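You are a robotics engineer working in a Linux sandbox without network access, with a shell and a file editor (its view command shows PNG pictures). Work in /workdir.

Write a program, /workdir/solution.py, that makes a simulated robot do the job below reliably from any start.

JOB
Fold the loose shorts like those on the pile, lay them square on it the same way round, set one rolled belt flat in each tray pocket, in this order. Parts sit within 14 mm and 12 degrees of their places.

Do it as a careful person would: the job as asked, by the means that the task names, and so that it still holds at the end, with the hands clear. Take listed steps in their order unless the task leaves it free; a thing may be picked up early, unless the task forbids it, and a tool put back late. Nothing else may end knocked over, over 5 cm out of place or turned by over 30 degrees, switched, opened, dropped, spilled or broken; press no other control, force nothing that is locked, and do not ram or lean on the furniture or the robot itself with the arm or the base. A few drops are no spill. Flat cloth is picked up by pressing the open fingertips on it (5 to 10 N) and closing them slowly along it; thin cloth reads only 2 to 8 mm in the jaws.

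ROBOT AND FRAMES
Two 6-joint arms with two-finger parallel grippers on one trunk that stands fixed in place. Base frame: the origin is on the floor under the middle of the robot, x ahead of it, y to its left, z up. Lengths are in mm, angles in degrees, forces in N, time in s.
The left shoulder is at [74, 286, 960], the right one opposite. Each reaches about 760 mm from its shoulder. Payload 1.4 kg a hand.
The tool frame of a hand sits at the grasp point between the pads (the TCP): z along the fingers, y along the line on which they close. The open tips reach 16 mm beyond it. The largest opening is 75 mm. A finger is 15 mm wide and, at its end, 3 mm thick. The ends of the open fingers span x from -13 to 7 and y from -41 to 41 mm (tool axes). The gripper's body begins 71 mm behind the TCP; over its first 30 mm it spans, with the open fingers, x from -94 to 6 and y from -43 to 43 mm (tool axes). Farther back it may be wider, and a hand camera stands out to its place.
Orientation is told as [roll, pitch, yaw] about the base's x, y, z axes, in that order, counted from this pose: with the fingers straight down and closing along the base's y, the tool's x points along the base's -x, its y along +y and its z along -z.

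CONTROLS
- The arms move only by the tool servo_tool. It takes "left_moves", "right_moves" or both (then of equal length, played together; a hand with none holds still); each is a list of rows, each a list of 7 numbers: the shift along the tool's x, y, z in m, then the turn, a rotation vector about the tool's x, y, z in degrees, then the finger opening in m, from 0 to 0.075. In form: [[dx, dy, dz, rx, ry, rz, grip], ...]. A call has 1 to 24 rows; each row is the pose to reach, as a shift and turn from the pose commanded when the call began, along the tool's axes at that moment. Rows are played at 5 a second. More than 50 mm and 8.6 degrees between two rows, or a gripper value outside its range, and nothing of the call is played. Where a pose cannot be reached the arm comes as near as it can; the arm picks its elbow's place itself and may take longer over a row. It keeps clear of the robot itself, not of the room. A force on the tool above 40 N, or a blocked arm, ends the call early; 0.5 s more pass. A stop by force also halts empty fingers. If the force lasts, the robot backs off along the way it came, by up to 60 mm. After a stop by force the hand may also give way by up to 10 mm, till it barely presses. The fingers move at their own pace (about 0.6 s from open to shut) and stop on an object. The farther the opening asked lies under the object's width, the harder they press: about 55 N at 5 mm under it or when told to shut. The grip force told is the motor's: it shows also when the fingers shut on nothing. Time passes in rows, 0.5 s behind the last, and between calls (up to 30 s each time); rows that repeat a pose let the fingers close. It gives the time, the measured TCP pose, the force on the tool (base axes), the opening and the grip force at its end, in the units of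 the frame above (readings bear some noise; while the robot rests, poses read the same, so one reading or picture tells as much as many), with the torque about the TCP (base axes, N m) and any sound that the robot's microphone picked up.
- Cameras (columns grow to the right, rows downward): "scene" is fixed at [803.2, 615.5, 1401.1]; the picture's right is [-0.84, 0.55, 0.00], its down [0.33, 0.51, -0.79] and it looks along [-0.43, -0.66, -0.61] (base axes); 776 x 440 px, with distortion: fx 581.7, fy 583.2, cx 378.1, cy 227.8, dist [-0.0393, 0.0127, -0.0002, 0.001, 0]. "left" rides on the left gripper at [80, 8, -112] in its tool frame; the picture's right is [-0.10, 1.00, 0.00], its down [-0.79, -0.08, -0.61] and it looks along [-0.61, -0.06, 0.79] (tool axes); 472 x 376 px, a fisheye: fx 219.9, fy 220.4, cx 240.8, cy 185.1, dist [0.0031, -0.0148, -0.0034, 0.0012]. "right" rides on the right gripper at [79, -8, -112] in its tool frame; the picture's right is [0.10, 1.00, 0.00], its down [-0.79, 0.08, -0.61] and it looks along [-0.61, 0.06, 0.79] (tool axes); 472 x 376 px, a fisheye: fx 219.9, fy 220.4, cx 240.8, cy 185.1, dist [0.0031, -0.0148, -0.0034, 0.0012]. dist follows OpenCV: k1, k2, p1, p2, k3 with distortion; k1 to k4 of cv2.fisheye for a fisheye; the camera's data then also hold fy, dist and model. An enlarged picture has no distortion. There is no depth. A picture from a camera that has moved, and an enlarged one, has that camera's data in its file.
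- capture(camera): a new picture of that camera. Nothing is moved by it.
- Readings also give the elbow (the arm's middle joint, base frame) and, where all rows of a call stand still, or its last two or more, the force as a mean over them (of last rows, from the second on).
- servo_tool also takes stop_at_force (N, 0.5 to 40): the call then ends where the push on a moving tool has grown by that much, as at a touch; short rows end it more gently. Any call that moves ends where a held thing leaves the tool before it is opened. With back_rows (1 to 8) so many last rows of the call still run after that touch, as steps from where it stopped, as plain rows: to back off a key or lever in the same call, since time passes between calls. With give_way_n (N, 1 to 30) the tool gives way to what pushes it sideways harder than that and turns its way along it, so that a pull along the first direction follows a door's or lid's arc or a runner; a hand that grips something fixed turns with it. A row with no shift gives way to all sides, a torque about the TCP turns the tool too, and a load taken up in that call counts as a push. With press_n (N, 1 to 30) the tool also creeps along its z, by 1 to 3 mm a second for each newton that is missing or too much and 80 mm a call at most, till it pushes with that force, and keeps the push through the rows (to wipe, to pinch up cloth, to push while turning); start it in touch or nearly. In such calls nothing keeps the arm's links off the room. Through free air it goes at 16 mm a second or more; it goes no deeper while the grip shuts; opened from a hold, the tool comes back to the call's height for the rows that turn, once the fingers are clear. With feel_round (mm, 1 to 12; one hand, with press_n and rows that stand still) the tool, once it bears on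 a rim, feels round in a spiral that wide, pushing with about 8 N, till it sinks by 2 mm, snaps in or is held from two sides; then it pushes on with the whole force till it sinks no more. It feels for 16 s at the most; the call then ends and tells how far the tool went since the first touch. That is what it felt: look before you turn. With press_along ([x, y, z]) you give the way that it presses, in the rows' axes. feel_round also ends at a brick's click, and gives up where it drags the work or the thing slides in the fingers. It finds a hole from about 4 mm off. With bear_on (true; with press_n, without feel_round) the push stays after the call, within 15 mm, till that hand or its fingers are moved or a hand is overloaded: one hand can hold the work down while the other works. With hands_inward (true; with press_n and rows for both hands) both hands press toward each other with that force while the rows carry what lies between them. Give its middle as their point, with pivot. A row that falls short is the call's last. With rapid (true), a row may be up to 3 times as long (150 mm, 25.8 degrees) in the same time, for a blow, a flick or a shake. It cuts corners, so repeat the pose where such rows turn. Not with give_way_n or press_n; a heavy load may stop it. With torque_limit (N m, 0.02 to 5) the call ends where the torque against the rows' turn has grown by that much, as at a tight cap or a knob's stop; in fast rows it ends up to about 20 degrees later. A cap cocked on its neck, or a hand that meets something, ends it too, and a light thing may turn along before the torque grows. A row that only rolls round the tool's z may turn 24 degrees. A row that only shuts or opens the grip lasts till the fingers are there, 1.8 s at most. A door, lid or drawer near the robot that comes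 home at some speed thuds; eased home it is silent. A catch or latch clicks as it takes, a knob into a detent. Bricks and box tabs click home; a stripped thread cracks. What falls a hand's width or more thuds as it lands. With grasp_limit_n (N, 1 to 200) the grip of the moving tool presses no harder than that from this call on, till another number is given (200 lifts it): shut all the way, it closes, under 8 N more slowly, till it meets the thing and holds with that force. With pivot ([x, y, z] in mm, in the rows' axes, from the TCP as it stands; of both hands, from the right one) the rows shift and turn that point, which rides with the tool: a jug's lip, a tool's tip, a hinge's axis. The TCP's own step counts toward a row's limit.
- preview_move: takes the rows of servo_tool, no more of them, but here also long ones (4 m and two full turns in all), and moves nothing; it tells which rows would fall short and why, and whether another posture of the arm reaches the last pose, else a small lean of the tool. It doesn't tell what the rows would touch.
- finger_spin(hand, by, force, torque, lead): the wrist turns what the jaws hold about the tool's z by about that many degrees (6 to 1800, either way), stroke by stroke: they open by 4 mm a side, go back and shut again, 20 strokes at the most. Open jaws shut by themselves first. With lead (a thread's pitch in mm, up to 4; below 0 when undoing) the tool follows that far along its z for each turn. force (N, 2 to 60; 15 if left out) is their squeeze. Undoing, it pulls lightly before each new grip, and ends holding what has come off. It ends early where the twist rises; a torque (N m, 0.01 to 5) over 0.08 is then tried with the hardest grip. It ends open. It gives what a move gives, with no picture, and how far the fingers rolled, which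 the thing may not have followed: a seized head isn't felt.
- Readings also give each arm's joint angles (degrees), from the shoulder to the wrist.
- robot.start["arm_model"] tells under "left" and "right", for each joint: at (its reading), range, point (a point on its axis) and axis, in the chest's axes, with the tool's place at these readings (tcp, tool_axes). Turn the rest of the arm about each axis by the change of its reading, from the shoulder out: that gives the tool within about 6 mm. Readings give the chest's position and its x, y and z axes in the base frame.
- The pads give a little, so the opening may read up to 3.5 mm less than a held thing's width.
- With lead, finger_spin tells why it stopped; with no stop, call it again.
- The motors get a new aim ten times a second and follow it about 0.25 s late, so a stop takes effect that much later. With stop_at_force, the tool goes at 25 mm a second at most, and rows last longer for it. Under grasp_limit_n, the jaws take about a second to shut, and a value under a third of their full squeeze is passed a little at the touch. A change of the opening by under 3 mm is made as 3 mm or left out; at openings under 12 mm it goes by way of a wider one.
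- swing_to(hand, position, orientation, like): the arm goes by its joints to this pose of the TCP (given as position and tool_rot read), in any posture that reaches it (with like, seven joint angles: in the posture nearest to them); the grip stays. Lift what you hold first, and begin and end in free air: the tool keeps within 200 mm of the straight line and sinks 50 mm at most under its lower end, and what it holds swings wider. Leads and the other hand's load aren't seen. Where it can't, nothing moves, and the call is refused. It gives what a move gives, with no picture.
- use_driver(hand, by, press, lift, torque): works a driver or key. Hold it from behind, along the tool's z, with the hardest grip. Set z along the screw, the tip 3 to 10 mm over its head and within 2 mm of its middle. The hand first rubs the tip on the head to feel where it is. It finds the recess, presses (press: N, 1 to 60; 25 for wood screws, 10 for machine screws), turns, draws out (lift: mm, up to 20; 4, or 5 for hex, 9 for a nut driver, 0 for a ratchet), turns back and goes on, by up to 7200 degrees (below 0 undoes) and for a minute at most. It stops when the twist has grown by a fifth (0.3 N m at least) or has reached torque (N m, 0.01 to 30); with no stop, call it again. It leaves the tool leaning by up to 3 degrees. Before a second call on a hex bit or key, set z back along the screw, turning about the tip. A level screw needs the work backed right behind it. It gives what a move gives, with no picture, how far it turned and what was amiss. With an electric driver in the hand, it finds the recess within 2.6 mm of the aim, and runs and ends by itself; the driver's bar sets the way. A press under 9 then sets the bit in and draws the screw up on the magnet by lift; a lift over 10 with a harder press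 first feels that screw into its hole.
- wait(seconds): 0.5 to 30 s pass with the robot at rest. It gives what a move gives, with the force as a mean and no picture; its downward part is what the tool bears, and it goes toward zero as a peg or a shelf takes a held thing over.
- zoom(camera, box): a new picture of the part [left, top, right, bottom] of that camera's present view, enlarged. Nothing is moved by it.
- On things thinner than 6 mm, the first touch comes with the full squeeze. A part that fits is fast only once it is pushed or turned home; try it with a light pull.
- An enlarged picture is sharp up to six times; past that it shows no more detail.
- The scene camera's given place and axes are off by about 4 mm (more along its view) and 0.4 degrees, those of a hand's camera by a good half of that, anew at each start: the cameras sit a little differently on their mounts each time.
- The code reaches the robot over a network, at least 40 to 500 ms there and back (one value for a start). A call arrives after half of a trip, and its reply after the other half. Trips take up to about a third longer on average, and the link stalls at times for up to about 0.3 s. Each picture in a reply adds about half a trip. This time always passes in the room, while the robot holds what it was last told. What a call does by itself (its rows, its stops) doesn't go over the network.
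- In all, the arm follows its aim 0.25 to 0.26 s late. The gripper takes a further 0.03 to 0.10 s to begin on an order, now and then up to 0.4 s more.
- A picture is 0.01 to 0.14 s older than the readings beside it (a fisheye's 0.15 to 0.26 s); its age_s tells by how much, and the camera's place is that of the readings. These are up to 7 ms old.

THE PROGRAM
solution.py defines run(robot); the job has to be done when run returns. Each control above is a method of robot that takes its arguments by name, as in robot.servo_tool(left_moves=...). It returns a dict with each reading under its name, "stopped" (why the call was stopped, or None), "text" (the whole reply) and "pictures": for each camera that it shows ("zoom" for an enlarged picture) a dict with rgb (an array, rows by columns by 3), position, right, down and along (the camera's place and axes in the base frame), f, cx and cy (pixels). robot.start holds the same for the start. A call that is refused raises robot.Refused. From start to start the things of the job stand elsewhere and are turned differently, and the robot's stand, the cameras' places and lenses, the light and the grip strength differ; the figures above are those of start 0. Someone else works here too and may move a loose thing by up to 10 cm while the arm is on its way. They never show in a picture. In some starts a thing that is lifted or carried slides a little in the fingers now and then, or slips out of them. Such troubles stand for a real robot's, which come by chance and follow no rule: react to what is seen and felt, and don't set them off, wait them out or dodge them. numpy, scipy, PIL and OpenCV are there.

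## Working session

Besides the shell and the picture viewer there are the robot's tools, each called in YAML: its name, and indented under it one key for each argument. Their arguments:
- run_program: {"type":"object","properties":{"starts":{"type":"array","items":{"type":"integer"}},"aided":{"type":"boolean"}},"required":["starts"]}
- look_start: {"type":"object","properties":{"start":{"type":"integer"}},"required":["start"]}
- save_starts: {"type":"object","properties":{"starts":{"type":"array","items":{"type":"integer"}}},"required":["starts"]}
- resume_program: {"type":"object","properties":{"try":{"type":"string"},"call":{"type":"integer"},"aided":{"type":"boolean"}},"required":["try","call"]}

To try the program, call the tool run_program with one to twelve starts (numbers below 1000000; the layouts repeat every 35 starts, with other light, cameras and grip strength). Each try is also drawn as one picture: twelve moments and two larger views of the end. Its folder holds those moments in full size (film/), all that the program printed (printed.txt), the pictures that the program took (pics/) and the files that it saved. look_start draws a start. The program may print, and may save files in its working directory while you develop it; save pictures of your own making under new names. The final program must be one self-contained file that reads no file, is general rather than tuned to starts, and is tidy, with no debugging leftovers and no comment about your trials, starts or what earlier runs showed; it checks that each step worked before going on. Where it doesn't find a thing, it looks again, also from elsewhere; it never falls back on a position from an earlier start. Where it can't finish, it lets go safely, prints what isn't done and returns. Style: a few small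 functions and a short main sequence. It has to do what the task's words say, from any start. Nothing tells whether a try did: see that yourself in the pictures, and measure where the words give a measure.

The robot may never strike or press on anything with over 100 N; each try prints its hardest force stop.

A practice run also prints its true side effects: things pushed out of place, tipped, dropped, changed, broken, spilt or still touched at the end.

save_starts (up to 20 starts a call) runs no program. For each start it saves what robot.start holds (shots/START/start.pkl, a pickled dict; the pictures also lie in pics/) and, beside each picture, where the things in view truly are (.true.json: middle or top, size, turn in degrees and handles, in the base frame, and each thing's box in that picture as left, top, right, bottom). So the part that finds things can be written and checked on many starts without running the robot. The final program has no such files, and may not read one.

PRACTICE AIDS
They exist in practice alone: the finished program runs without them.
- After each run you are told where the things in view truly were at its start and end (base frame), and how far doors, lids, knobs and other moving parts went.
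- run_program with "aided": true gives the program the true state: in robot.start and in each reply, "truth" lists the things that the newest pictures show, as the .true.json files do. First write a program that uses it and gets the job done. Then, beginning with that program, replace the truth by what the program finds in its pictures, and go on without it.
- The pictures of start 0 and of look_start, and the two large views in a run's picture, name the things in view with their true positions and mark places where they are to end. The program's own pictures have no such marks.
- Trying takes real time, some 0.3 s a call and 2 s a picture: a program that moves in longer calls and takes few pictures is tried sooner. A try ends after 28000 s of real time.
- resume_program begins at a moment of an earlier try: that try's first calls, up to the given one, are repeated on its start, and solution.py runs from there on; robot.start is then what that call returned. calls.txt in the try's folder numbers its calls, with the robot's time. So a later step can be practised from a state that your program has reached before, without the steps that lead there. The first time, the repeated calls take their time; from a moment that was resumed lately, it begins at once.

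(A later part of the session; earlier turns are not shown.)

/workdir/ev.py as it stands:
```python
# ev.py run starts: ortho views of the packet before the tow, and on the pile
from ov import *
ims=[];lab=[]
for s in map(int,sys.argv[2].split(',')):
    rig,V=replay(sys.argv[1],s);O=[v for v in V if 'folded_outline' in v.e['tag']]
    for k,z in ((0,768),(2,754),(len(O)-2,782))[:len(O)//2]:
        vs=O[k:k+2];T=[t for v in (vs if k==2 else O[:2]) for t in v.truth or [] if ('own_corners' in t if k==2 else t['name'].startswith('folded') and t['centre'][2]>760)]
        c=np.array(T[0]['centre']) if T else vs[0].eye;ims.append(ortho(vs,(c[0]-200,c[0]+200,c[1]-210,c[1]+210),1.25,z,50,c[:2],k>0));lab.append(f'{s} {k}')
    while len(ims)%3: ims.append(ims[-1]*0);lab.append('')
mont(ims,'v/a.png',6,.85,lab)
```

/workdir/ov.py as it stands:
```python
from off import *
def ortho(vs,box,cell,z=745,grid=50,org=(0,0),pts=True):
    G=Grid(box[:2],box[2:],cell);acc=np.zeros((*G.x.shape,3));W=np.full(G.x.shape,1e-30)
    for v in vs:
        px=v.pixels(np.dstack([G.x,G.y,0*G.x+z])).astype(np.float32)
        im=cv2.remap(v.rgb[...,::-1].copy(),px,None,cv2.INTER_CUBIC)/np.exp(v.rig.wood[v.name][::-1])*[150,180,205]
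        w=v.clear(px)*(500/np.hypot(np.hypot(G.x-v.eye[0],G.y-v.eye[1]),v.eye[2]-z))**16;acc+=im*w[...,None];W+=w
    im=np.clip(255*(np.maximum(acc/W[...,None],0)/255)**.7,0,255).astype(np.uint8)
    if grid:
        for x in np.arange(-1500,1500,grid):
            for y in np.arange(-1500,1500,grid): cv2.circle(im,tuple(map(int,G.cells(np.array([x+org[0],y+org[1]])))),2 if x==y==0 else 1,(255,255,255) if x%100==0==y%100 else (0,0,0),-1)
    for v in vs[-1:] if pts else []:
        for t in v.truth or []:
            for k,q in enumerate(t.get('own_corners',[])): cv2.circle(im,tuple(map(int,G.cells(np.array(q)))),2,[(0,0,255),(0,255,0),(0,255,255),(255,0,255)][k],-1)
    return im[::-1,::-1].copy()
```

View /workdir/start0/pics/000_scene.png

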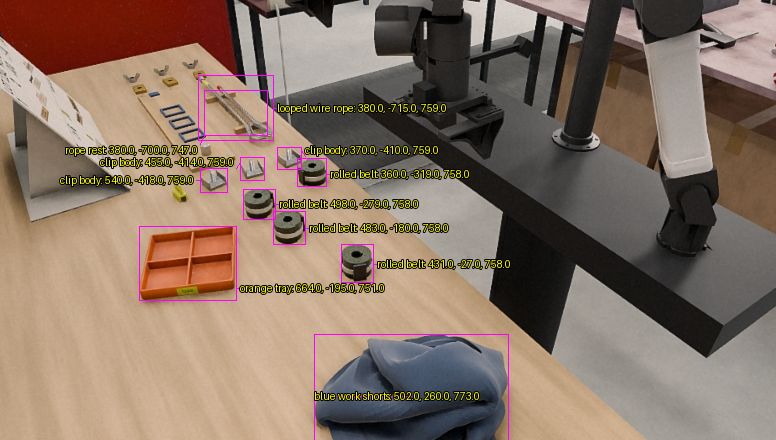

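run_program:
  starts: [5,0,4,2,18,14]
  aided: true

```text
start 5: the program ran to its end; ended at 674 s after 421 calls; force stops 0; side effects: none; picture: runs/085_start5/film.png
truly, at the start (base frame, mm): blue work shorts middle [489.0, 44.0, 773.0], its own corners (two of the hem, then the upper outer ends) [[443.0, 60.0, 741.0], [441.0, -54.0, 741.0], [548.0, -76.0, 747.0], [583.0, 44.0, 742.0]], the middle of its top edge [511.0, -30.0, 741.0], 18% lying open; orange tray middle [680.0, -356.0, 751.0], turned -85.0 degrees; rolled belt middle [352.0, -369.0, 758.0], turned -151.0 degrees; rolled belt middle [323.0, -481.0, 758.0], turned -66.0 degrees; rolled belt middle [530.0, -169.0, 758.0], turned -95.0 degrees; rolled belt middle [359.0, -256.0, 758.0], turned -165.0 degrees; clip body middle [320.0, -560.0, 759.0], turned -86.0 degrees; clip body middle [405.0, -564.0, 759.0], turned -97.0 degrees; clip body middle [490.0, -568.0, 759.0], turned -81.0 degrees; lot tag middle [565.0, -560.0, 759.0], turned -82.0 degrees
truly, at the end (base frame, mm): blue work shorts middle [522.0, 445.0, 783.0], its own corners (two of the hem, then the upper outer ends) [[645.0, 326.0, 756.0], [534.0, 225.0, 752.0], [588.0, 332.0, 794.0], [672.0, 460.0, 787.0]], the middle of its top edge [634.0, 498.0, 799.0], 35% lying open; orange tray middle [680.0, -356.0, 751.0], turned -85.0 degrees; rolled belt middle [646.0, -396.0, 762.0], turned -146.0 degrees; rolled belt middle [642.0, -322.0, 762.0], turned -34.0 degrees; rolled belt middle [715.0, -388.0, 762.0], turned -118.0 degrees; rolled belt middle [712.0, -316.0, 762.0], turned -175.0 degrees; clip body middle [320.0, -560.0, 759.0], turned -86.0 degrees; clip body middle [405.0, -564.0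, 759.0], turned -97.0 degrees; clip body middle [490.0, -568.0, 759.0], turned -81.0 degrees; lot tag middle [565.0, -560.0, 759.0], turned -82.0 degrees; folded work shorts middle [532.0, 429.0, 764.0], turned -92.0 degrees; folded work shorts middle [523.0, 419.0, 748.0], turned -95.0 degrees

start 0: the program ran to its end; ended at 679 s after 451 calls; force stops 0; side effects: none; picture: runs/085_start0/film.png
truly, at the start (base frame, mm): blue work shorts middle [502.0, 260.0, 773.0], its own corners (two of the hem, then the upper outer ends) [[454.0, 252.0, 741.0], [507.0, 150.0, 741.0], [611.0, 182.0, 747.0], [585.0, 304.0, 742.0]], the middle of its top edge [557.0, 205.0, 741.0], 18% lying open; orange tray middle [664.0, -195.0, 751.0], turned 157.0 degrees; rolled belt middle [431.0, -27.0, 758.0], turned 160.0 degrees; rolled belt middle [360.0, -319.0, 758.0], turned 90.0 degrees; rolled belt middle [483.0, -180.0, 758.0], turned -83.0 degrees; rolled belt middle [498.0, -279.0, 758.0], turned -80.0 degrees; clip body middle [370.0, -410.0, 759.0], turned -86.0 degrees; looped wire rope middle [380.0, -715.0, 759.0], turned -90.0 degrees; clip body middle [455.0, -414.0, 759.0], turned -97.0 degrees; rope rest middle [380.0, -700.0, 747.0], turned -90.0 degrees; clip body middle [540.0, -418.0, 759.0], turned -81.0 degrees
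truly, at the end (base frame, mm): blue work shorts middle [488.0, 586.0, 783.0], its own corners (two of the hem, then the upper outer ends) [[606.0, 438.0, 771.0], [545.0, 398.0, 767.0], [602.0, 531.0, 810.0], [597.0, 540.0, 789.0]], the middle of its top edge [613.0, 700.0, 785.0], 31% lying open; orange tray middle [660.0, -189.0, 751.0], turned 157.0 degrees; rolled belt middle [678.0, -234.0, 762.0], turned 129.0 degrees; rolled belt middle [613.0, -209.0, 762.0], turned 103.0 degrees; rolled belt middle [707.0, -168.0, 762.0], turned -87.0 degrees; rolled belt middle [640.0, -142.0, 762.0], turned -68.0 degrees; clip body middle [370.0, -410.0, 759.0], turned -86.0 degrees; clip body middle [455.0, -414.0, 759.0], turned -97.0 degrees; clip body middle [540.0, -418.0, 759.0], turned -81.0 degrees; folded work shorts middle [501.0, 573.0, 764.0], turned -95.0 degrees; looped wire rope middle [380.0, -715.0, 759.0], turned -90.0 degrees; lot tag middle [615.0, -410.0, 759.0], turned -82.0 degrees; rope rest middle [380.0, -700.0, 747.0], turned -90.0 degrees

start 4: the program ran to its end; ended at 402 s after 282 calls; force stops 0; side effects: work shorts is still touched; picture: runs/085_start4/film.png
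truly, at the start (base frame, mm): blue work shorts middle [482.0, 461.0, 773.0], its own corners (two of the hem, then the upper outer ends) [[434.0, 459.0, 741.0], [472.0, 351.0, 741.0], [580.0, 368.0, 747.0], [570.0, 494.0, 742.0]], the middle of its top edge [529.0, 399.0, 741.0], 18% lying open; orange tray middle [530.0, 102.0, 751.0], turned -158.0 degrees; rolled belt middle [285.0, 20.0, 758.0], turned -75.0 degrees; rolled belt middle [454.0, -127.0, 758.0], turned 79.0 degrees; rolled belt middle [346.0, 235.0, 758.0], turned 89.0 degrees; rolled belt middle [377.0, 70.0, 758.0], turned 173.0 degrees; clip body middle [270.0, -210.0, 759.0], turned -86.0 degrees; clip body middle [355.0, -214.0, 759.0], turned -97.0 degrees; clip body middle [440.0, -218.0, 759.0], turned -81.0 degrees; lot tag middle [515.0, -210.0, 759.0], turned -82.0 degrees
truly, at the end (base frame, mm): blue work shorts middle [488.0, 176.0, 748.0], its own corners (two of the hem, then the upper outer ends) [[273.0, 360.0, 743.0], [233.0, -12.0, 751.0], [702.0, -12.0, 751.0], [719.0, 354.0, 750.0]], the middle of its top edge [724.0, 157.0, 742.0], 82% lying open; orange tray middle [669.0, -196.0, 751.0], turned 180.0 degrees; rolled belt middle [504.0, -336.0, 758.0], turned -135.0 degrees; rolled belt middle [507.0, -422.0, 758.0], turned 40.0 degrees; rolled belt middle [525.0, -582.0, 758.0], turned -5.0 degrees; rolled belt middle [507.0, -500.0, 758.0], turned 99.0 degrees; clip body middle [270.0, -210.0, 759.0], turned -86.0 degrees; clip body middle [355.0, -214.0, 759.0], turned -97.0 degrees; clip body middle [440.0, -218.0, 759.0], turned -81.0 degrees; lot tag middle [515.0, -210.0, 759.0], turned -82.0 degrees
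  File "solution.py", line 1286, in take_spine
    raise Trouble('the waist could not be pinched')
<run_path>.Trouble: the waist could not be pinched

start 2: the program ran to its end; ended at 747 s after 469 calls; force stops 0; side effects: none; picture: runs/085_start2/film.png
truly, at the start (base frame, mm): blue work shorts middle [331.0, 276.0, 773.0], its own corners (two of the hem, then the upper outer ends) [[285.0, 292.0, 741.0], [285.0, 177.0, 741.0], [392.0, 156.0, 747.0], [425.0, 278.0, 742.0]], the middle of its top edge [354.0, 202.0, 741.0], 18% lying open; orange tray middle [600.0, 76.0, 751.0], turned -22.0 degrees; rolled belt middle [284.0, -268.0, 758.0], turned -61.0 degrees; rolled belt middle [427.0, -108.0, 758.0], turned -57.0 degrees; rolled belt middle [430.0, 30.0, 758.0], turned 175.0 degrees; rolled belt middle [310.0, 85.0, 758.0], turned 119.0 degrees; clip body middle [220.0, -360.0, 759.0], turned -86.0 degrees; clip body middle [305.0, -364.0, 759.0], turned -97.0 degrees; clip body middle [390.0, -368.0, 759.0], turned -81.0 degrees; lot tag middle [465.0, -360.0, 759.0], turned -82.0 degrees
truly, at the end (base frame, mm): blue work shorts middle [378.0, 667.0, 783.0], its own corners (two of the hem, then the upper outer ends) [[484.0, 538.0, 782.0], [449.0, 507.0, 781.0], [521.0, 616.0, 805.0], [500.0, 629.0, 777.0]], the middle of its top edge [516.0, 800.0, 780.0], 30% lying open; orange tray middle [600.0, 71.0, 751.0], turned -23.0 degrees; rolled belt middle [554.0, 53.0, 762.0], turned -38.0 degrees; rolled belt middle [619.0, 23.0, 762.0], turned -57.0 degrees; rolled belt middle [582.0, 121.0, 762.0], turned 164.0 degrees; rolled belt middle [650.0, 88.0, 762.0], turned 92.0 degrees; clip body middle [390.0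, -368.0, 759.0], turned -81.0 degrees; clip body middle [305.0, -364.0, 759.0], turned -97.0 degrees; lot tag middle [465.0, -360.0, 759.0], turned -82.0 degrees; folded work shorts middle [389.0, 666.0, 764.0], turned -84.0 degrees; clip body middle [220.0, -360.0, 759.0], turned -86.0 degrees; folded work shorts middle [385.0, 655.0, 748.0], turned -87.0 degrees; looped wire rope middle [230.0, -665.0, 759.0], turned -90.0 degrees; rope rest middle [230.0, -650.0, 747.0], turned -90.0 degrees; leaflet middle [639.0, -650.0, 873.0], turned -90.0 degrees

start 18: the program ran to its end; ended at 682 s after 469 calls; force stops 0; side effects: none; picture: runs/085_start18/film.png
truly, at the start (base frame, mm): blue work shorts middle [365.0, 428.0, 773.0], its own corners (two of the hem, then the upper outer ends) [[317.0, 436.0, 741.0], [335.0, 323.0, 741.0], [444.0, 320.0, 747.0], [458.0, 445.0, 742.0]], the middle of its top edge [399.0, 359.0, 741.0], 18% lying open; orange tray middle [554.0, -72.0, 751.0], turned 17.0 degrees; rolled belt middle [393.0, -68.0, 758.0], turned -9.0 degrees; rolled belt middle [310.0, -4.0, 758.0], turned 97.0 degrees; rolled belt middle [228.0, -153.0, 758.0], turned 10.0 degrees; rolled belt middle [465.0, 175.0, 758.0], turned -117.0 degrees; looped wire rope middle [230.0, -565.0, 759.0], turned -90.0 degrees; rope rest middle [230.0, -550.0, 747.0], turned -90.0 degrees; clip body middle [305.0, -264.0, 759.0], turned -97.0 degrees; clip body middle [220.0, -260.0, 759.0], turned -86.0 degrees; clip body middle [390.0, -268.0, 759.0], turned -81.0 degrees; lot tag middle [465.0, -260.0, 759.0], turned -82.0 degrees; leaflet middle [639.0, -550.0, 873.0], turned -90.0 degrees
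truly, at the end (base frame, mm): blue work shorts middle [399.0, 795.0, 783.0], its own corners (two of the hem, then the upper outer ends) [[546.0, 706.0, 776.0], [539.0, 661.0, 767.0], [540.0, 799.0, 801.0], [513.0, 807.0, 777.0]], the middle of its top edge [465.0, 969.0, 778.0], 30% lying open; orange tray middle [558.0, -69.0, 751.0], turned 17.0 degrees; rolled belt middle [510.0, -44.0, 762.0], turned -15.0 degrees; rolled belt middle [582.0, -23.0, 762.0], turned 76.0 degrees; rolled belt middle [531.0, -114.0, 762.0], turned -55.0 degrees; rolled belt middle [600.0, -95.0, 762.0], turned -147.0 degrees; looped wire rope middle [230.0, -565.0, 759.0], turned -90.0 degrees; clip body middle [390.0, -268.0, 759.0], turned -81.0 degrees; rope rest middle [230.0, -550.0, 747.0], turned -90.0 degrees; clip body middle [305.0, -264.0, 759.0], turned -97.0 degrees; lot tag middle [465.0, -260.0, 759.0], turned -82.0 degrees; leaflet middle [639.0, -550.0, 873.0], turned -90.0 degrees; clip body middle [220.0, -260.0, 759.0], turned -86.0 degrees; folded work shorts middle [411.0, 791.0, 764.0], turned -67.0 degrees; folded work shorts middle [402.0, 792.0, 748.0], turned -69.0 degrees

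start 14: the program ran to its end; ended at 725 s after 487 calls; force stops 0; side effects: none; picture: runs/085_start14/film.png
truly, at the start (base frame, mm): blue work shorts middle [492.0, 488.0, 773.0], its own corners (two of the hem, then the upper outer ends) [[444.0, 482.0, 741.0], [493.0, 378.0, 741.0], [598.0, 406.0, 747.0], [576.0, 529.0, 742.0]], the middle of its top edge [544.0, 431.0, 741.0], 18% lying open; orange tray middle [658.0, 125.0, 751.0], turned -70.0 degrees; rolled belt middle [300.0, 254.0, 758.0], turned 9.0 degrees; rolled belt middle [263.0, -30.0, 758.0], turned 149.0 degrees; rolled belt middle [369.0, 88.0, 758.0], turned -110.0 degrees; rolled belt middle [509.0, -71.0, 758.0], turned -16.0 degrees; clip body middle [270.0, -160.0, 759.0], turned -86.0 degrees; clip body middle [355.0, -164.0, 759.0], turned -97.0 degrees; clip body middle [440.0, -168.0, 759.0], turned -81.0 degrees; lot tag middle [515.0, -160.0, 759.0], turned -82.0 degrees
truly, at the end (base frame, mm): blue work shorts middle [402.0, 962.0, 785.0], its own corners (two of the hem, then the upper outer ends) [[547.0, 875.0, 776.0], [531.0, 826.0, 775.0], [542.0, 975.0, 800.0], [505.0, 946.0, 779.0]], the middle of its top edge [477.0, 1124.0, 763.0], 29% lying open; orange tray middle [652.0, 127.0, 751.0], turned -69.0 degrees; rolled belt middle [673.0, 173.0, 762.0], turned -16.0 degrees; rolled belt middle [628.0, 79.0, 762.0], turned 132.0 degrees; rolled belt middle [605.0, 151.0, 762.0], turned -117.0 degrees; rolled belt middle [700.0, 106.0, 762.0], turned -9.0 degrees; looped wire rope middle [280.0, -465.0, 759.0], turned -90.0 degrees; rope rest middle [280.0, -450.0, 747.0], turned -90.0 degrees; leaflet middle [691.0, -460.0, 873.0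], turned -90.0 degrees; clip body middle [355.0, -164.0, 759.0], turned -97.0 degrees; clip body middle [440.0, -168.0, 759.0], turned -81.0 degrees; clip body middle [270.0, -160.0, 759.0], turned -86.0 degrees; clip saddle middle [360.0, -730.0, 744.0], turned -85.0 degrees
```

```bash
cd /workdir && cat lg.sh && for s in 5 0 4 2 18 14; do echo "--- $s"; grep -E "^(flat|half|folded|RESULT|TROUBLE|turn)|lie_of|!!" runs/085_start$s/out.txt | cut -c1-260; done; python3 ev.py 085 5,0,2,18,14
```

```text
#!/bin/bash
# lg.sh run from-stage starts...
r=$1;f=$2;shift;shift
for s in "$@"; do echo "=== $s"; sed -n "/== $f/,\$p" runs/${r}_start$s/out.txt | grep -v '^  File\|^    [a-z~^ ]*[a-z~^(]\{3\}\|^ t=\|^Trace\|^== \(flat\|half\|folded\|ending\)' | sed 's/ hand out of reach, approached as far as the arm can//; s/ 740\. *\]/]/g; s/; the commanded pose is now the measured one//; s/servo_tool//' | tr -d "'" | cut -c1-${W:-190} | sed -z 's/\n      w/ w/g'; done
--- 5
flat [[-464, 290, 11], [-460, -261, 7], [-3, -171, 13], [0, 193, 4], [-230, 11, 2]] [717.0, -20.0, 742.0] 0.93 769.0 [[-4, 199], [-464, 290], [-461, -274], [-3, -178]]
half [[-491, -205, -9], [-485, -218, 1], [-18, -166, 23], [-18, -151, 2], [-239, -92, -6]] [695.0, 207.0, 753.0] 0.49 777.0 [[2, 9], [-441, 46], [-486, -225], [-17, -175]]
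folded [[-53, -123, -25], [-46, -267, -17], [-5, -174, -14], [41, -19, -13], [-107, -70, -11]] [629.0, 82.0, 766.0] 0.33 784.0 [[-244, 17], [-249, -250], [-45, -274], [-8, 66]]
460 lie_of (..) -> ([530.2 434.2 740. ] -2.4 [269.5 297.7])
472 lie_of (..) -> ([522.3 -17.7 740. ] 3.5 [298.  351.3])
turn expected -58.0 seen -70.0 rigid -69.2 [568.6 308.  810. ]
turn expected -70.7 seen -58.7 rigid -59.3 [664.8 437.1 810. ]
turn expected -35.1 seen -34.1 rigid -34.1 [578.3 499.7 810. ]
518 lie_of (..) -> ([530.2 434.2 740. ] -2.4 [269.5 297.7])
540 lie_of (..) -> ([516.8 413.9 740. ] -5.3 [298.8 348.6])
TROUBLE the shorts do not lie square on the pile
RESULT centre [-11, 16, 19] corners [[-133, 134, 30], [-178, -135, 9], [7, -209, 1], [110, 134, 16]] own [[117, -99, -8], [9, -204, -12], [59, -95, 30], [139, 36, 23]] neck [100, 73, 35] 811.0 0.35 [532.0, 429.0, 764.0] -92.0
--- 0
flat [[-460, 278, -20], [-458, -264, 8], [-2, -165, 19], [1, 195, 5], [-230, 12, 2]] [721.0, 104.0, 741.0] 0.91 763.0 [[-3, 202], [-460, 278], [-458, -264], [0, -172]]
half [[-491, -194, 7], [-476, -238, 5], [-6, -164, 15], [-32, -167, -2], [-238, -98, -4]] [694.0, 333.0, 751.0] 0.5 769.0 [[3, 8], [-447, 38], [-476, -238], [-5, -171]]
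folded [[21, -241, 9], [-44, -289, 4], [16, -171, 16], [-6, -154, 2], [-118, -122, 8]] [612.0, 218.0, 746.0] 0.31 780.0 [[2, 8], [-232, 7], [-214, -288], [21, -241]]
466 lie_of (..) -> ([501.9 578.4 740. ] -5.5 [272.2 299.6])
476 lie_of (..) -> ([499.9  78.1 740. ] -0.3 [261.3 300.5])
turn expected -54.8 seen -67.8 rigid -61.5 [555.8 388.5 810. ]
turn expected -61.0 seen -46.0 rigid -42.6 [625.4 548.3 810. ]
turn expected -19.2 seen -17.2 rigid -12.4 [515.9 601.5 810. ]
518 lie_of (..) -> ([501.9 578.4 740. ] -5.5 [272.2 299.6])
539 lie_of (..) -> ([497.6 567.7 740. ] -5.4 [269.4 318.7])
RESULT centre [-14, 12, 19] corners [[-128, 149, 24], [-133, -125, 22], [116, -125, 7], [103, 145, 16]] own [[116, -125, 7], [59, -170, 3], [104, -33, 46], [99, -25, 25]] neck [101, 136, 21] 810.0 0.31 [501.0, 573.0, 764.0] -95.0
--- 4
flat [[-436, 252, 1], [-466, -246, 12], [-8, -167, 9], [10, 193, 7], [-227, 15, 3]] [724.0, 158.0, 742.0] 0.91 765.0 [[4, 199], [-457, 253], [-465, -253], [-3, -174]]
   !! 387.6 servo_tool None ["right hand out of reach, approached as far as the arm can: row 4 (row 4: the arm would meet the robot's body; short by 4.0 mm and 6.0 degrees)"]
   !! 392.4 servo_tool None ['left hand out of reach, approached as far as the arm can: row 3 (row 3: the arm would meet the other arm; short by 24.0 mm and 0.0 degrees)']
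   !! 393.2 servo_tool None ['left hand out of reach, approached as far as the arm can: row 1 (row 1: the arm would meet the other arm; short by 10.0 mm and 0.0 degrees)']
   !! 395.7 servo_tool None ['left hand out of reach, approached as far as the arm can: row 2 (row 2: the arm would meet the other arm; short by 7.0 mm and 0.0 degrees)']
   !! 397.0 servo_tool None ['left hand out of reach, approached as far as the arm can: row 3 (row 3: the arm would meet the other arm; short by 8.0 mm and 0.0 degrees)']
   !! 398.1 servo_tool None ['left hand out of reach, approached as far as the arm can: row 1 (row 1: the arm would meet the other arm; short by 4.0 mm and 0.0 degrees)']
   !! 399.1 servo_tool None ['left hand out of reach, approached as far as the arm can: row 2 (row 2: the arm would meet the other arm; short by 33.0 mm and 0.0 degrees)']
   !! 400.4 servo_tool None ['left hand out of reach, approached as far as the arm can: row 3 (row 3: the arm would meet the other arm; short by 10.0 mm and 0.0 degrees)']
--- 2
flat [[-451, 249, 17], [-453, -264, 13], [1, -186, 9], [10, 183, 6], [-223, 0, 3]] [716.0, 125.0, 742.0] 0.9 779.0 [[10, 183], [-452, 251], [-453, -264], [1, -186]]
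half [[-488, -199, -20], [-490, -220, -5], [-19, -182, -4], [-44, -136, -20], [-240, -99, -13]] [696.0, 343.0, 761.0] 0.47 771.0 [[0, 0], [-429, 44], [-490, -220], [-19, -182]]
folded [[-45, -252, -4], [-84, -280, -4], [4, -187, -2], [-33, -167, -13], [-145, -126, -4]] [626.0, 271.0, 756.0] 0.31 779.0 [[0, 0], [-262, -3], [-250, -290], [-49, -262]]
506 lie_of (..) -> ([391.1 670.7 740. ] 5.0 [277.8 302.1])
517 lie_of (..) -> ([488. 127. 740.] 0.0 [272. 294.])
turn expected -49.1 seen -59.1 rigid -56.3 [511.1 470.7 810. ]
turn expected -46.9 seen -38.9 rigid -38.6 [515.9 636.6 810. ]
turn expected -15.0 seen -11.0 rigid -10.7 [408.4 693.9 810. ]
557 lie_of (..) -> ([391.1 670.7 740. ] 5.0 [277.8 302.1])
575 lie_of (..) -> ([388.3 661.  740. ] 4.7 [276.4 319.4])
RESULT centre [-11, 2, 19] corners [[140, 120, 16], [-123, 138, 28], [-124, -150, 12], [76, -149, 11]] own [[81, -137, 18], [43, -164, 17], [126, -64, 41], [107, -48, 13]] neck [140, 120, 16] 811.0 0.3 [389.0, 666.0, 764.0] -84.0
--- 18
flat [[-424, 236, 1], [-459, -254, 11], [1, -185, 8], [11, 185, 7], [-223, 7, 3]] [721.0, 121.0, 742.0] 0.91 767.0 [[11, 185], [-448, 249], [-458, -258], [1, -185]]
half [[-485, -198, -14], [-487, -226, 0], [-19, -181, -12], [-48, -128, -15], [-240, -102, -8]] [699.0, 344.0, 756.0] 0.47 769.0 [[0, 0], [-437, 40], [-487, -228], [-19, -181]]
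folded [[-49, -267, 5], [-83, -293, -5], [-1, -185, 11], [-39, -165, -4], [-143, -128, 5]] [638.0, 268.0, 747.0] 0.31 777.0 [[-256, 5], [-248, -284], [-80, -301], [0, 0]]
465 lie_of (..) -> ([411.3 796.7 740. ] 22.8 [274.4 301.8])
475 lie_of (..) -> ([501.  122.2 740. ] -2.3 [260.7 304. ])
turn expected -48.2 seen -38.2 rigid -31.0 [614.6 685.5 810. ]
turn expected -21.5 seen -12.5 rigid -5.1 [539.  814.9 810. ]
turn expected 12.4 seen 13.4 rigid 21.5 [416.9 817.7 810. ]
519 lie_of (..) -> ([411.3 796.7 740. ] 22.8 [274.4 301.8])
540 lie_of (..) -> ([410.3 784.2 740. ] 23.1 [264.6 318.8])
RESULT centre [-9, 8, 19] corners [[119, 143, 14], [-122, 146, 25], [-102, -151, 11], [67, -170, 3]] own [[91, -131, 12], [67, -170, 3], [122, -43, 37], [100, -25, 13]] neck [119, 143, 14] 809.0 0.3 [411.0, 791.0, 764.0] -67.0
--- 14
flat [[-445, 253, 3], [-459, -243, 11], [-6, -167, 20], [1, 193, 9], [-230, 12, 3]] [734.0, 190.0, 742.0] 0.91 770.0 [[-5, 199], [-450, 264], [-460, -253], [-4, -174]]
half [[-494, -197, -12], [-490, -205, 2], [-19, -161, 15], [-61, -129, -12], [-246, -97, -4]] [700.0, 421.0, 753.0] 0.46 786.0 [[0, 0], [-449, 39], [-492, -219], [-21, -168]]
folded [[-31, -237, 5], [-77, -243, 0], [3, -167, 19], [-54, -158, 2], [-140, -116, 13]] [632.0, 265.0, 742.0] 0.28 794.0 [[0, 0], [-253, 4], [-254, -245], [-32, -249]]
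487 lie_of (..) -> ([412.2 939.1 740. ] 6.4 [277.9 317.2])
497 lie_of (..) -> ([497. 135. 740.] 0.0 [266. 278.])
turn expected -52.4 seen -27.4 rigid -17.2 [629.4 755.5 810. ]
turn expected -14.1 seen -5.1 rigid 4.1 [532.5 852.6 810. ]
turn expected 7.1 seen 6.1 rigid 15.0 [410.2 901.7 810. ]
544 lie_of (..) -> ([412.2 939.1 740. ] 6.4 [277.9 317.2])
561 lie_of (..) -> ([408.5 954.1 740. ] 13.6 [313.5 339.2])
TROUBLE the shorts do not lie square on the pile
RESULT centre [-5, 36, 21] corners [[92, 186, -1], [-144, 127, 15], [-87, -118, 28], [128, -82, 7]] own [[126, -70, 12], [104, -117, 11], [135, 29, 36], [95, 6, 15]] neck [92, 186, -1] 813.0 0.29 [412.0, 927.0, 764.0] -82.0
```

View /workdir/v/a.png

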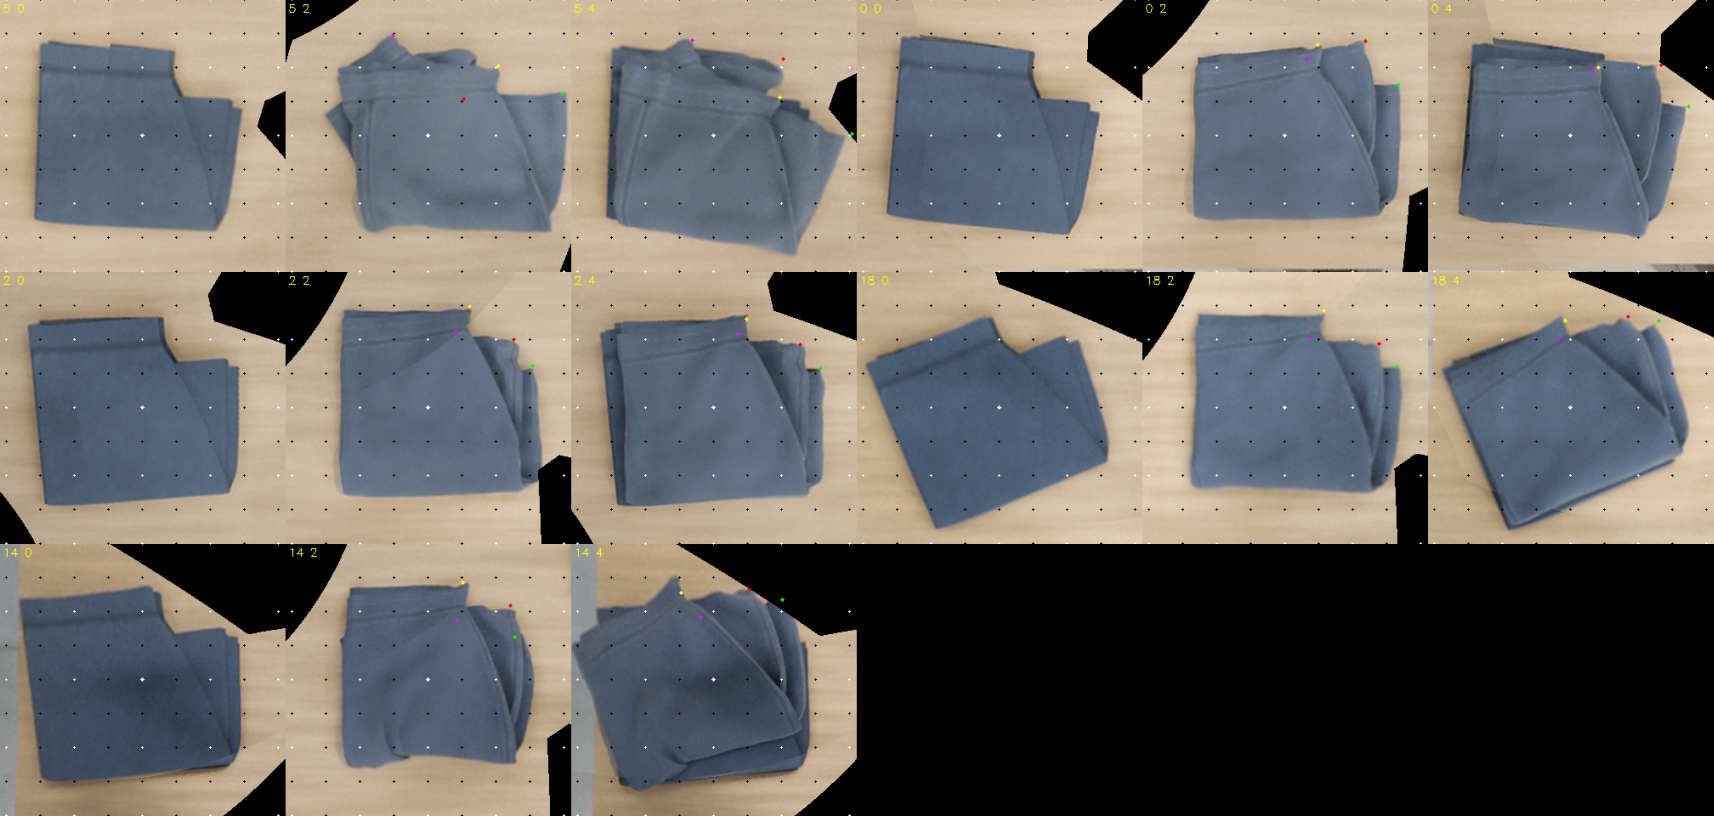

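```bash
cd /workdir && ./lg.sh 085 take_spine 5 0 2 18 14 | grep -v "^turn\|lie_of\|RESULT\|^half\|^folded\|raised" | cut -c1-200; ./lg.sh 085 take_spine 4 | head -12; python3 hv.py 085 5,0,2,18,14,4; cat pv.py hv.py
```

```text
=== 5
== take_spine t 308.8 real 1122
328 find_spine ( ) -> ([686.4 -12.2] [325. -13.] 1.6)
354 pinch ( right [325. -13.] R 75) -> True w 0.0 2.1
369 pinch ( right [325.2 -20. ] R 72) -> True w 0.0 3.6
390 pinch ( left [686.4 -12.2] R 65) -> True w 6.8 3.6
== fold_along t 389.6 real 1467
== take_middle t 407.4 real 1614
     sc {rows: 5, hold: 1, push: 1} l e=[-2.2  0.4  2. ] F=[-3.3  0.4  4.3] r e=[-0.7 -0.1  1.9] F=[-2.3  1.   1.4]
     sc {rows: 8, hold: 1} l e=[-0.8  1.  -0.6] F=[-1.  -0.3  1. ] r e=[ 4.2 -1.7  2.4] F=[ 0.6  0.  -0.2]
431 scoop ( {left:([466.8 170.1] R) right:([518.3 -95.2] R)} 45 26) -> True w 4.2 2.6
== fold_across t 431.3 real 1677
== take_packet t 446.9 real 1774
     sc {rows: 5, hold: 1, push: 0} l e=[ 1.2 -0.6  0. ] F=[-2.3  0.8  1.9]
     sc {rows: 8, hold: 1} l e=[-1.1 -1.2  0. ] F=[-1.2 -0.3  1.1]
490 scoop ( {left:([383.7 104.6] R)} 70 8) -> True w 5.7 19.8
== tow t 489.6 real 1852
== leave_packet t 517.5 real 2103
TROUBLE the shorts do not lie square on the pile
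== fill_tray t 545.0 real 2203
== end t 672.1 real 2342
=== 0
== take_spine t 315.6 real 1161
333 find_spine ( ) -> ([692.3 113.5] [325. 114.] 1.3)
353 pinch ( right [325. 114.] R 75) -> False w 0.0 0.2
375 pinch ( right [325.2 107. ] R 72) -> True w 0.0 4.4
394 pinch ( left [692.3 113.5] R 65) -> True w 4.8 4.2
== fold_along t 394.1 real 1488
== take_middle t 411.0 real 1627
     sc {rows: 5, hold: 1, push: 1} l e=[-2.6  0.2 -1.6] F=[-0.8 -2.4  2.4] r e=[-0.9  0.4  0.6] F=[ 6.3  0.  -1.4]
     sc {rows: 8, hold: 1} l e=[-0.8  5.6 -2.9] F=[ 1.8  2.5 -1. ] r e=[ 1.8 -2.   1.7] F=[-3.7 -1.5  1.2]
434 scoop ( {left:([470.5 298.9] R) right:([523.1  28.6] R)} 45 26) -> True w 4.2 6.3
== fold_across t 433.9 real 1684
== take_packet t 453.6 real 1816
     sc {rows: 5, hold: 1, push: 0} l e=[1.3 0.1 2.5] F=[-0.4 -0.3  0.8]
     sc {rows: 8, hold: 1} l e=[-0.3  0.6  1.6] F=[-1.5  0.9  1.1]
493 scoop ( {left:([370.  184.1] R)} 70 8) -> True w 8.4 20.2
== tow t 492.7 real 1894
== leave_packet t 517.8 real 2120
== fill_tray t 543.5 real 2226
== end t 677.0 real 2396
=== 2
== take_spine t 345.0 real 1150
364 find_spine ( ) -> ([686.3 122.1] [326.8 124. ] 1.1)
391 pinch ( right [326.8 124. ] R 75) -> True w 0.0 2.3
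412 pinch ( right [326.9 117. ] R 72) -> True w 0.0 4.2
432 pinch ( left [686.3 122.1] R 65) -> True w 5.1 4.2
== fold_along t 432.0 real 1534
== take_middle t 453.6 real 1701
     sc {rows: 5, hold: 1, push: 1} l e=[-1.  -1.1 -0.4] F=[ 3.1  3.5 -0.6] r e=[-0.  -0.7  0.1] F=[-2.5 -0.8  2.3]
     sc {rows: 8, hold: 1} l e=[ 2.   5.9 -0.3] F=[ 2.9  4.3 -0.5] r e=[ 1.4 -3.7  1.2] F=[ 1.1 -1.7  1. ]
478 scoop ( {left:([463.4 298.3] R) right:([513.6  40.3] R)} 45 26) -> True w 4.2 4.8
== fold_across t 477.9 real 1763
== take_packet t 493.2 real 1860
     sc {rows: 5, hold: 1, push: 0} l e=[-1.4  0.8 -1.5] F=[0.5 0.1 1.5]
     sc {rows: 8, hold: 1} l e=[-2.8  0.9 -2.6] F=[-1.4 -0.6  1.2]
532 scoop ( {left:([352. 229.] R)} 70 8) -> True w 6.5 20.5
== tow t 532.1 real 1936
== leave_packet t 557.2 real 2162
== fill_tray t 579.2 real 2217
== end t 745.2 real 2438
=== 18
== take_spine t 323.1 real 1125
340 find_spine ( ) -> ([690. 120.] [326. 129.] 0.0)
361 pinch ( right [326. 129.] R 75) -> True w 0.0 2.4
381 pinch ( right [326. 122.] R 72) -> True w 0.0 4.3
398 pinch ( left [690. 120.] R 65) -> True w 5.0 4.3
== fold_along t 397.9 real 1453
== take_middle t 415.1 real 1611
     sc {rows: 5, hold: 1, push: 1} l e=[0.  1.2 0.9] F=[-0.8  0.2  1. ] r e=[-1.2 -1.3 -2.5] F=[ 3.9  2.3 -1. ]
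     sc {rows: 8, hold: 1} l e=[ 0.1  5.  -0.1] F=[-0.7  1.1  0.8] r e=[-0.7 -2.7 -0.7] F=[-1.2 -1.7  0.9]
439 scoop ( {left:([468.3 295.7] R) right:([518.   40.4] R)} 45 26) -> True w 8.4 4.8
== fold_across t 439.1 real 1668
== take_packet t 453.5 real 1762
     sc {rows: 5, hold: 1, push: 0} l e=[-0.8  0.7 -1.2] F=[ 0.  -0.4  1.3]
     sc {rows: 8, hold: 1} l e=[-1.7  0.7 -1.4] F=[-2.  -0.5  0.9]
489 scoop ( {left:([377.9 234.3] R)} 70 8) -> True w 8.6 20.4
== tow t 489.1 real 1830
== leave_packet t 519.1 real 2098
== fill_tray t 544.2 real 2205
== end t 680.3 real 2379
=== 14
== take_spine t 338.2 real 1134
356 find_spine ( ) -> ([704.1 191.5] [342. 198.] 0.4)
379 pinch ( right [342. 198.] R 75) -> True w 0.0 2.3
396 pinch ( right [342. 191.] R 72) -> True w 0.0 4.2
417 pinch ( left [704.1 191.5] R 65) -> True w 4.8 4.2
== fold_along t 417.2 real 1471
== take_middle t 434.4 real 1624
     sc {rows: 5, hold: 1, push: 1} l e=[0.2 0.5 1.3] F=[-2.6 -2.2  3. ] r e=[-0.7 -0.8 -0.6] F=[-0.6  0.3  1.7]
     sc {rows: 8, hold: 1} l e=[3.9 3.8 1. ] F=[3.  2.6 1. ] r e=[ 1.6 -1.8  0.8] F=[ 8.8  4.2 -3.7]
460 scoop ( {left:([469.9 358. ] R) right:([516.9 116.2] R)} 45 26) -> True w 6.9 4.0
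== fold_across t 459.7 real 1689
== take_packet t 474.7 real 1785
     sc {rows: 5, hold: 1, push: 0} l e=[ 0.5 -1.  -0. ] F=[ 0.1 -0.3  2.2]
     sc {rows: 8, hold: 1} l e=[-0.6 -0.7 -1.3] F=[-1.1  0.5  0.6]
511 scoop ( {left:([366. 214.] R)} 70 8) -> True w 8.1 20.0
== tow t 511.0 real 1874
== leave_packet t 544.1 real 2178
TROUBLE the shorts do not lie square on the pile
== fill_tray t 565.3 real 2230
== end t 723.2 real 2431
=== 4
== take_spine t 327.2 real 1160
343 find_spine ( ) -> ([694. 165.] [325.9 174. ] 0.0)
365 pinch ( right [325.9 174. ] R 75) -> True w 0.0 3.4
386 pinch ( right [325.9 167. ] R 72) -> True w 0.0 4.0
   !! 387.6  None ["right: row 4 (row 4: the arm would meet the robots body; short by 4.0 mm and 6.0 degrees)"]
   !! 392.4  None [left: row 3 (row 3: the arm would meet the other arm; short by 24.0 mm and 0.0 degrees)]
   !! 393.2  None [left: row 1 (row 1: the arm would meet the other arm; short by 10.0 mm and 0.0 degrees)]
393 pinch ( left [694. 165.] R 65) -> False w 65.1 4.0
   !! 395.7  None [left: row 2 (row 2: the arm would meet the other arm; short by 7.0 mm and 0.0 degrees)]
   !! 397.0  None [left: row 3 (row 3: the arm would meet the other arm; short by 8.0 mm and 0.0 degrees)]
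397 pinch ( left [694. 165.] R 65) -> False w 65.1 4.0
# pv.py run start first [cols] [scale]: logged pictures in order
from off import *
run=sys.argv[1];ims=[];lab=[]
for s in map(int,sys.argv[2].split(',')):
    rig,V=replay(run,s);sel=sys.argv[3]
    W=[V[int(i)] for i in sel.split(',')] if sel[-1].isdigit() else [v for v in V if any(t in v.name+':'+v.e['tag'] for t in sel.split(','))]
    for v in W:
        im=(255*(v.rgb[...,::-1]/255.)**.75).astype(np.uint8).copy()
        for t in v.truth or []:
            for k,q in enumerate(t.get('own_corners',[])): cv2.circle(im,tuple(map(int,v.pixels(q))),4,[(0,0,255),(0,255,0),(0,255,255),(255,0,255)][k],-1)
        k=min(560/im.shape[1],380/im.shape[0]);ims.append(cv2.resize(im,None,fx=k,fy=k,interpolation=cv2.INTER_AREA));lab.append(f'{s} {V.index(v)} {v.e["tag"]}')
mont(ims,'v/a.png',int(sys.argv[4]) if len(sys.argv)>4 else 3,float(sys.argv[5]) if len(sys.argv)>5 else .8,lab)
# hv.py run starts: ortho views of flat and halved shorts
from ov import *
ims=[];lab=[]
for s in map(int,sys.argv[2].split(',')):
    rig,V=replay(sys.argv[1],s);O=[v for v in V if 'sight_shorts' in v.e['tag']]
    for k in range(0,len(O),2)[:int(sys.argv[3]) if len(sys.argv)>3 else 2]:
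        y=(O[k].eye[1]+O[k+1].eye[1])/2;ims.append(ortho(O[k:k+2],(190,760,y-310,y+310),1.5,746,50,(500,y)));lab.append(f'{s} {k}')
mont(ims,'v/a.png',4,1,lab)
```

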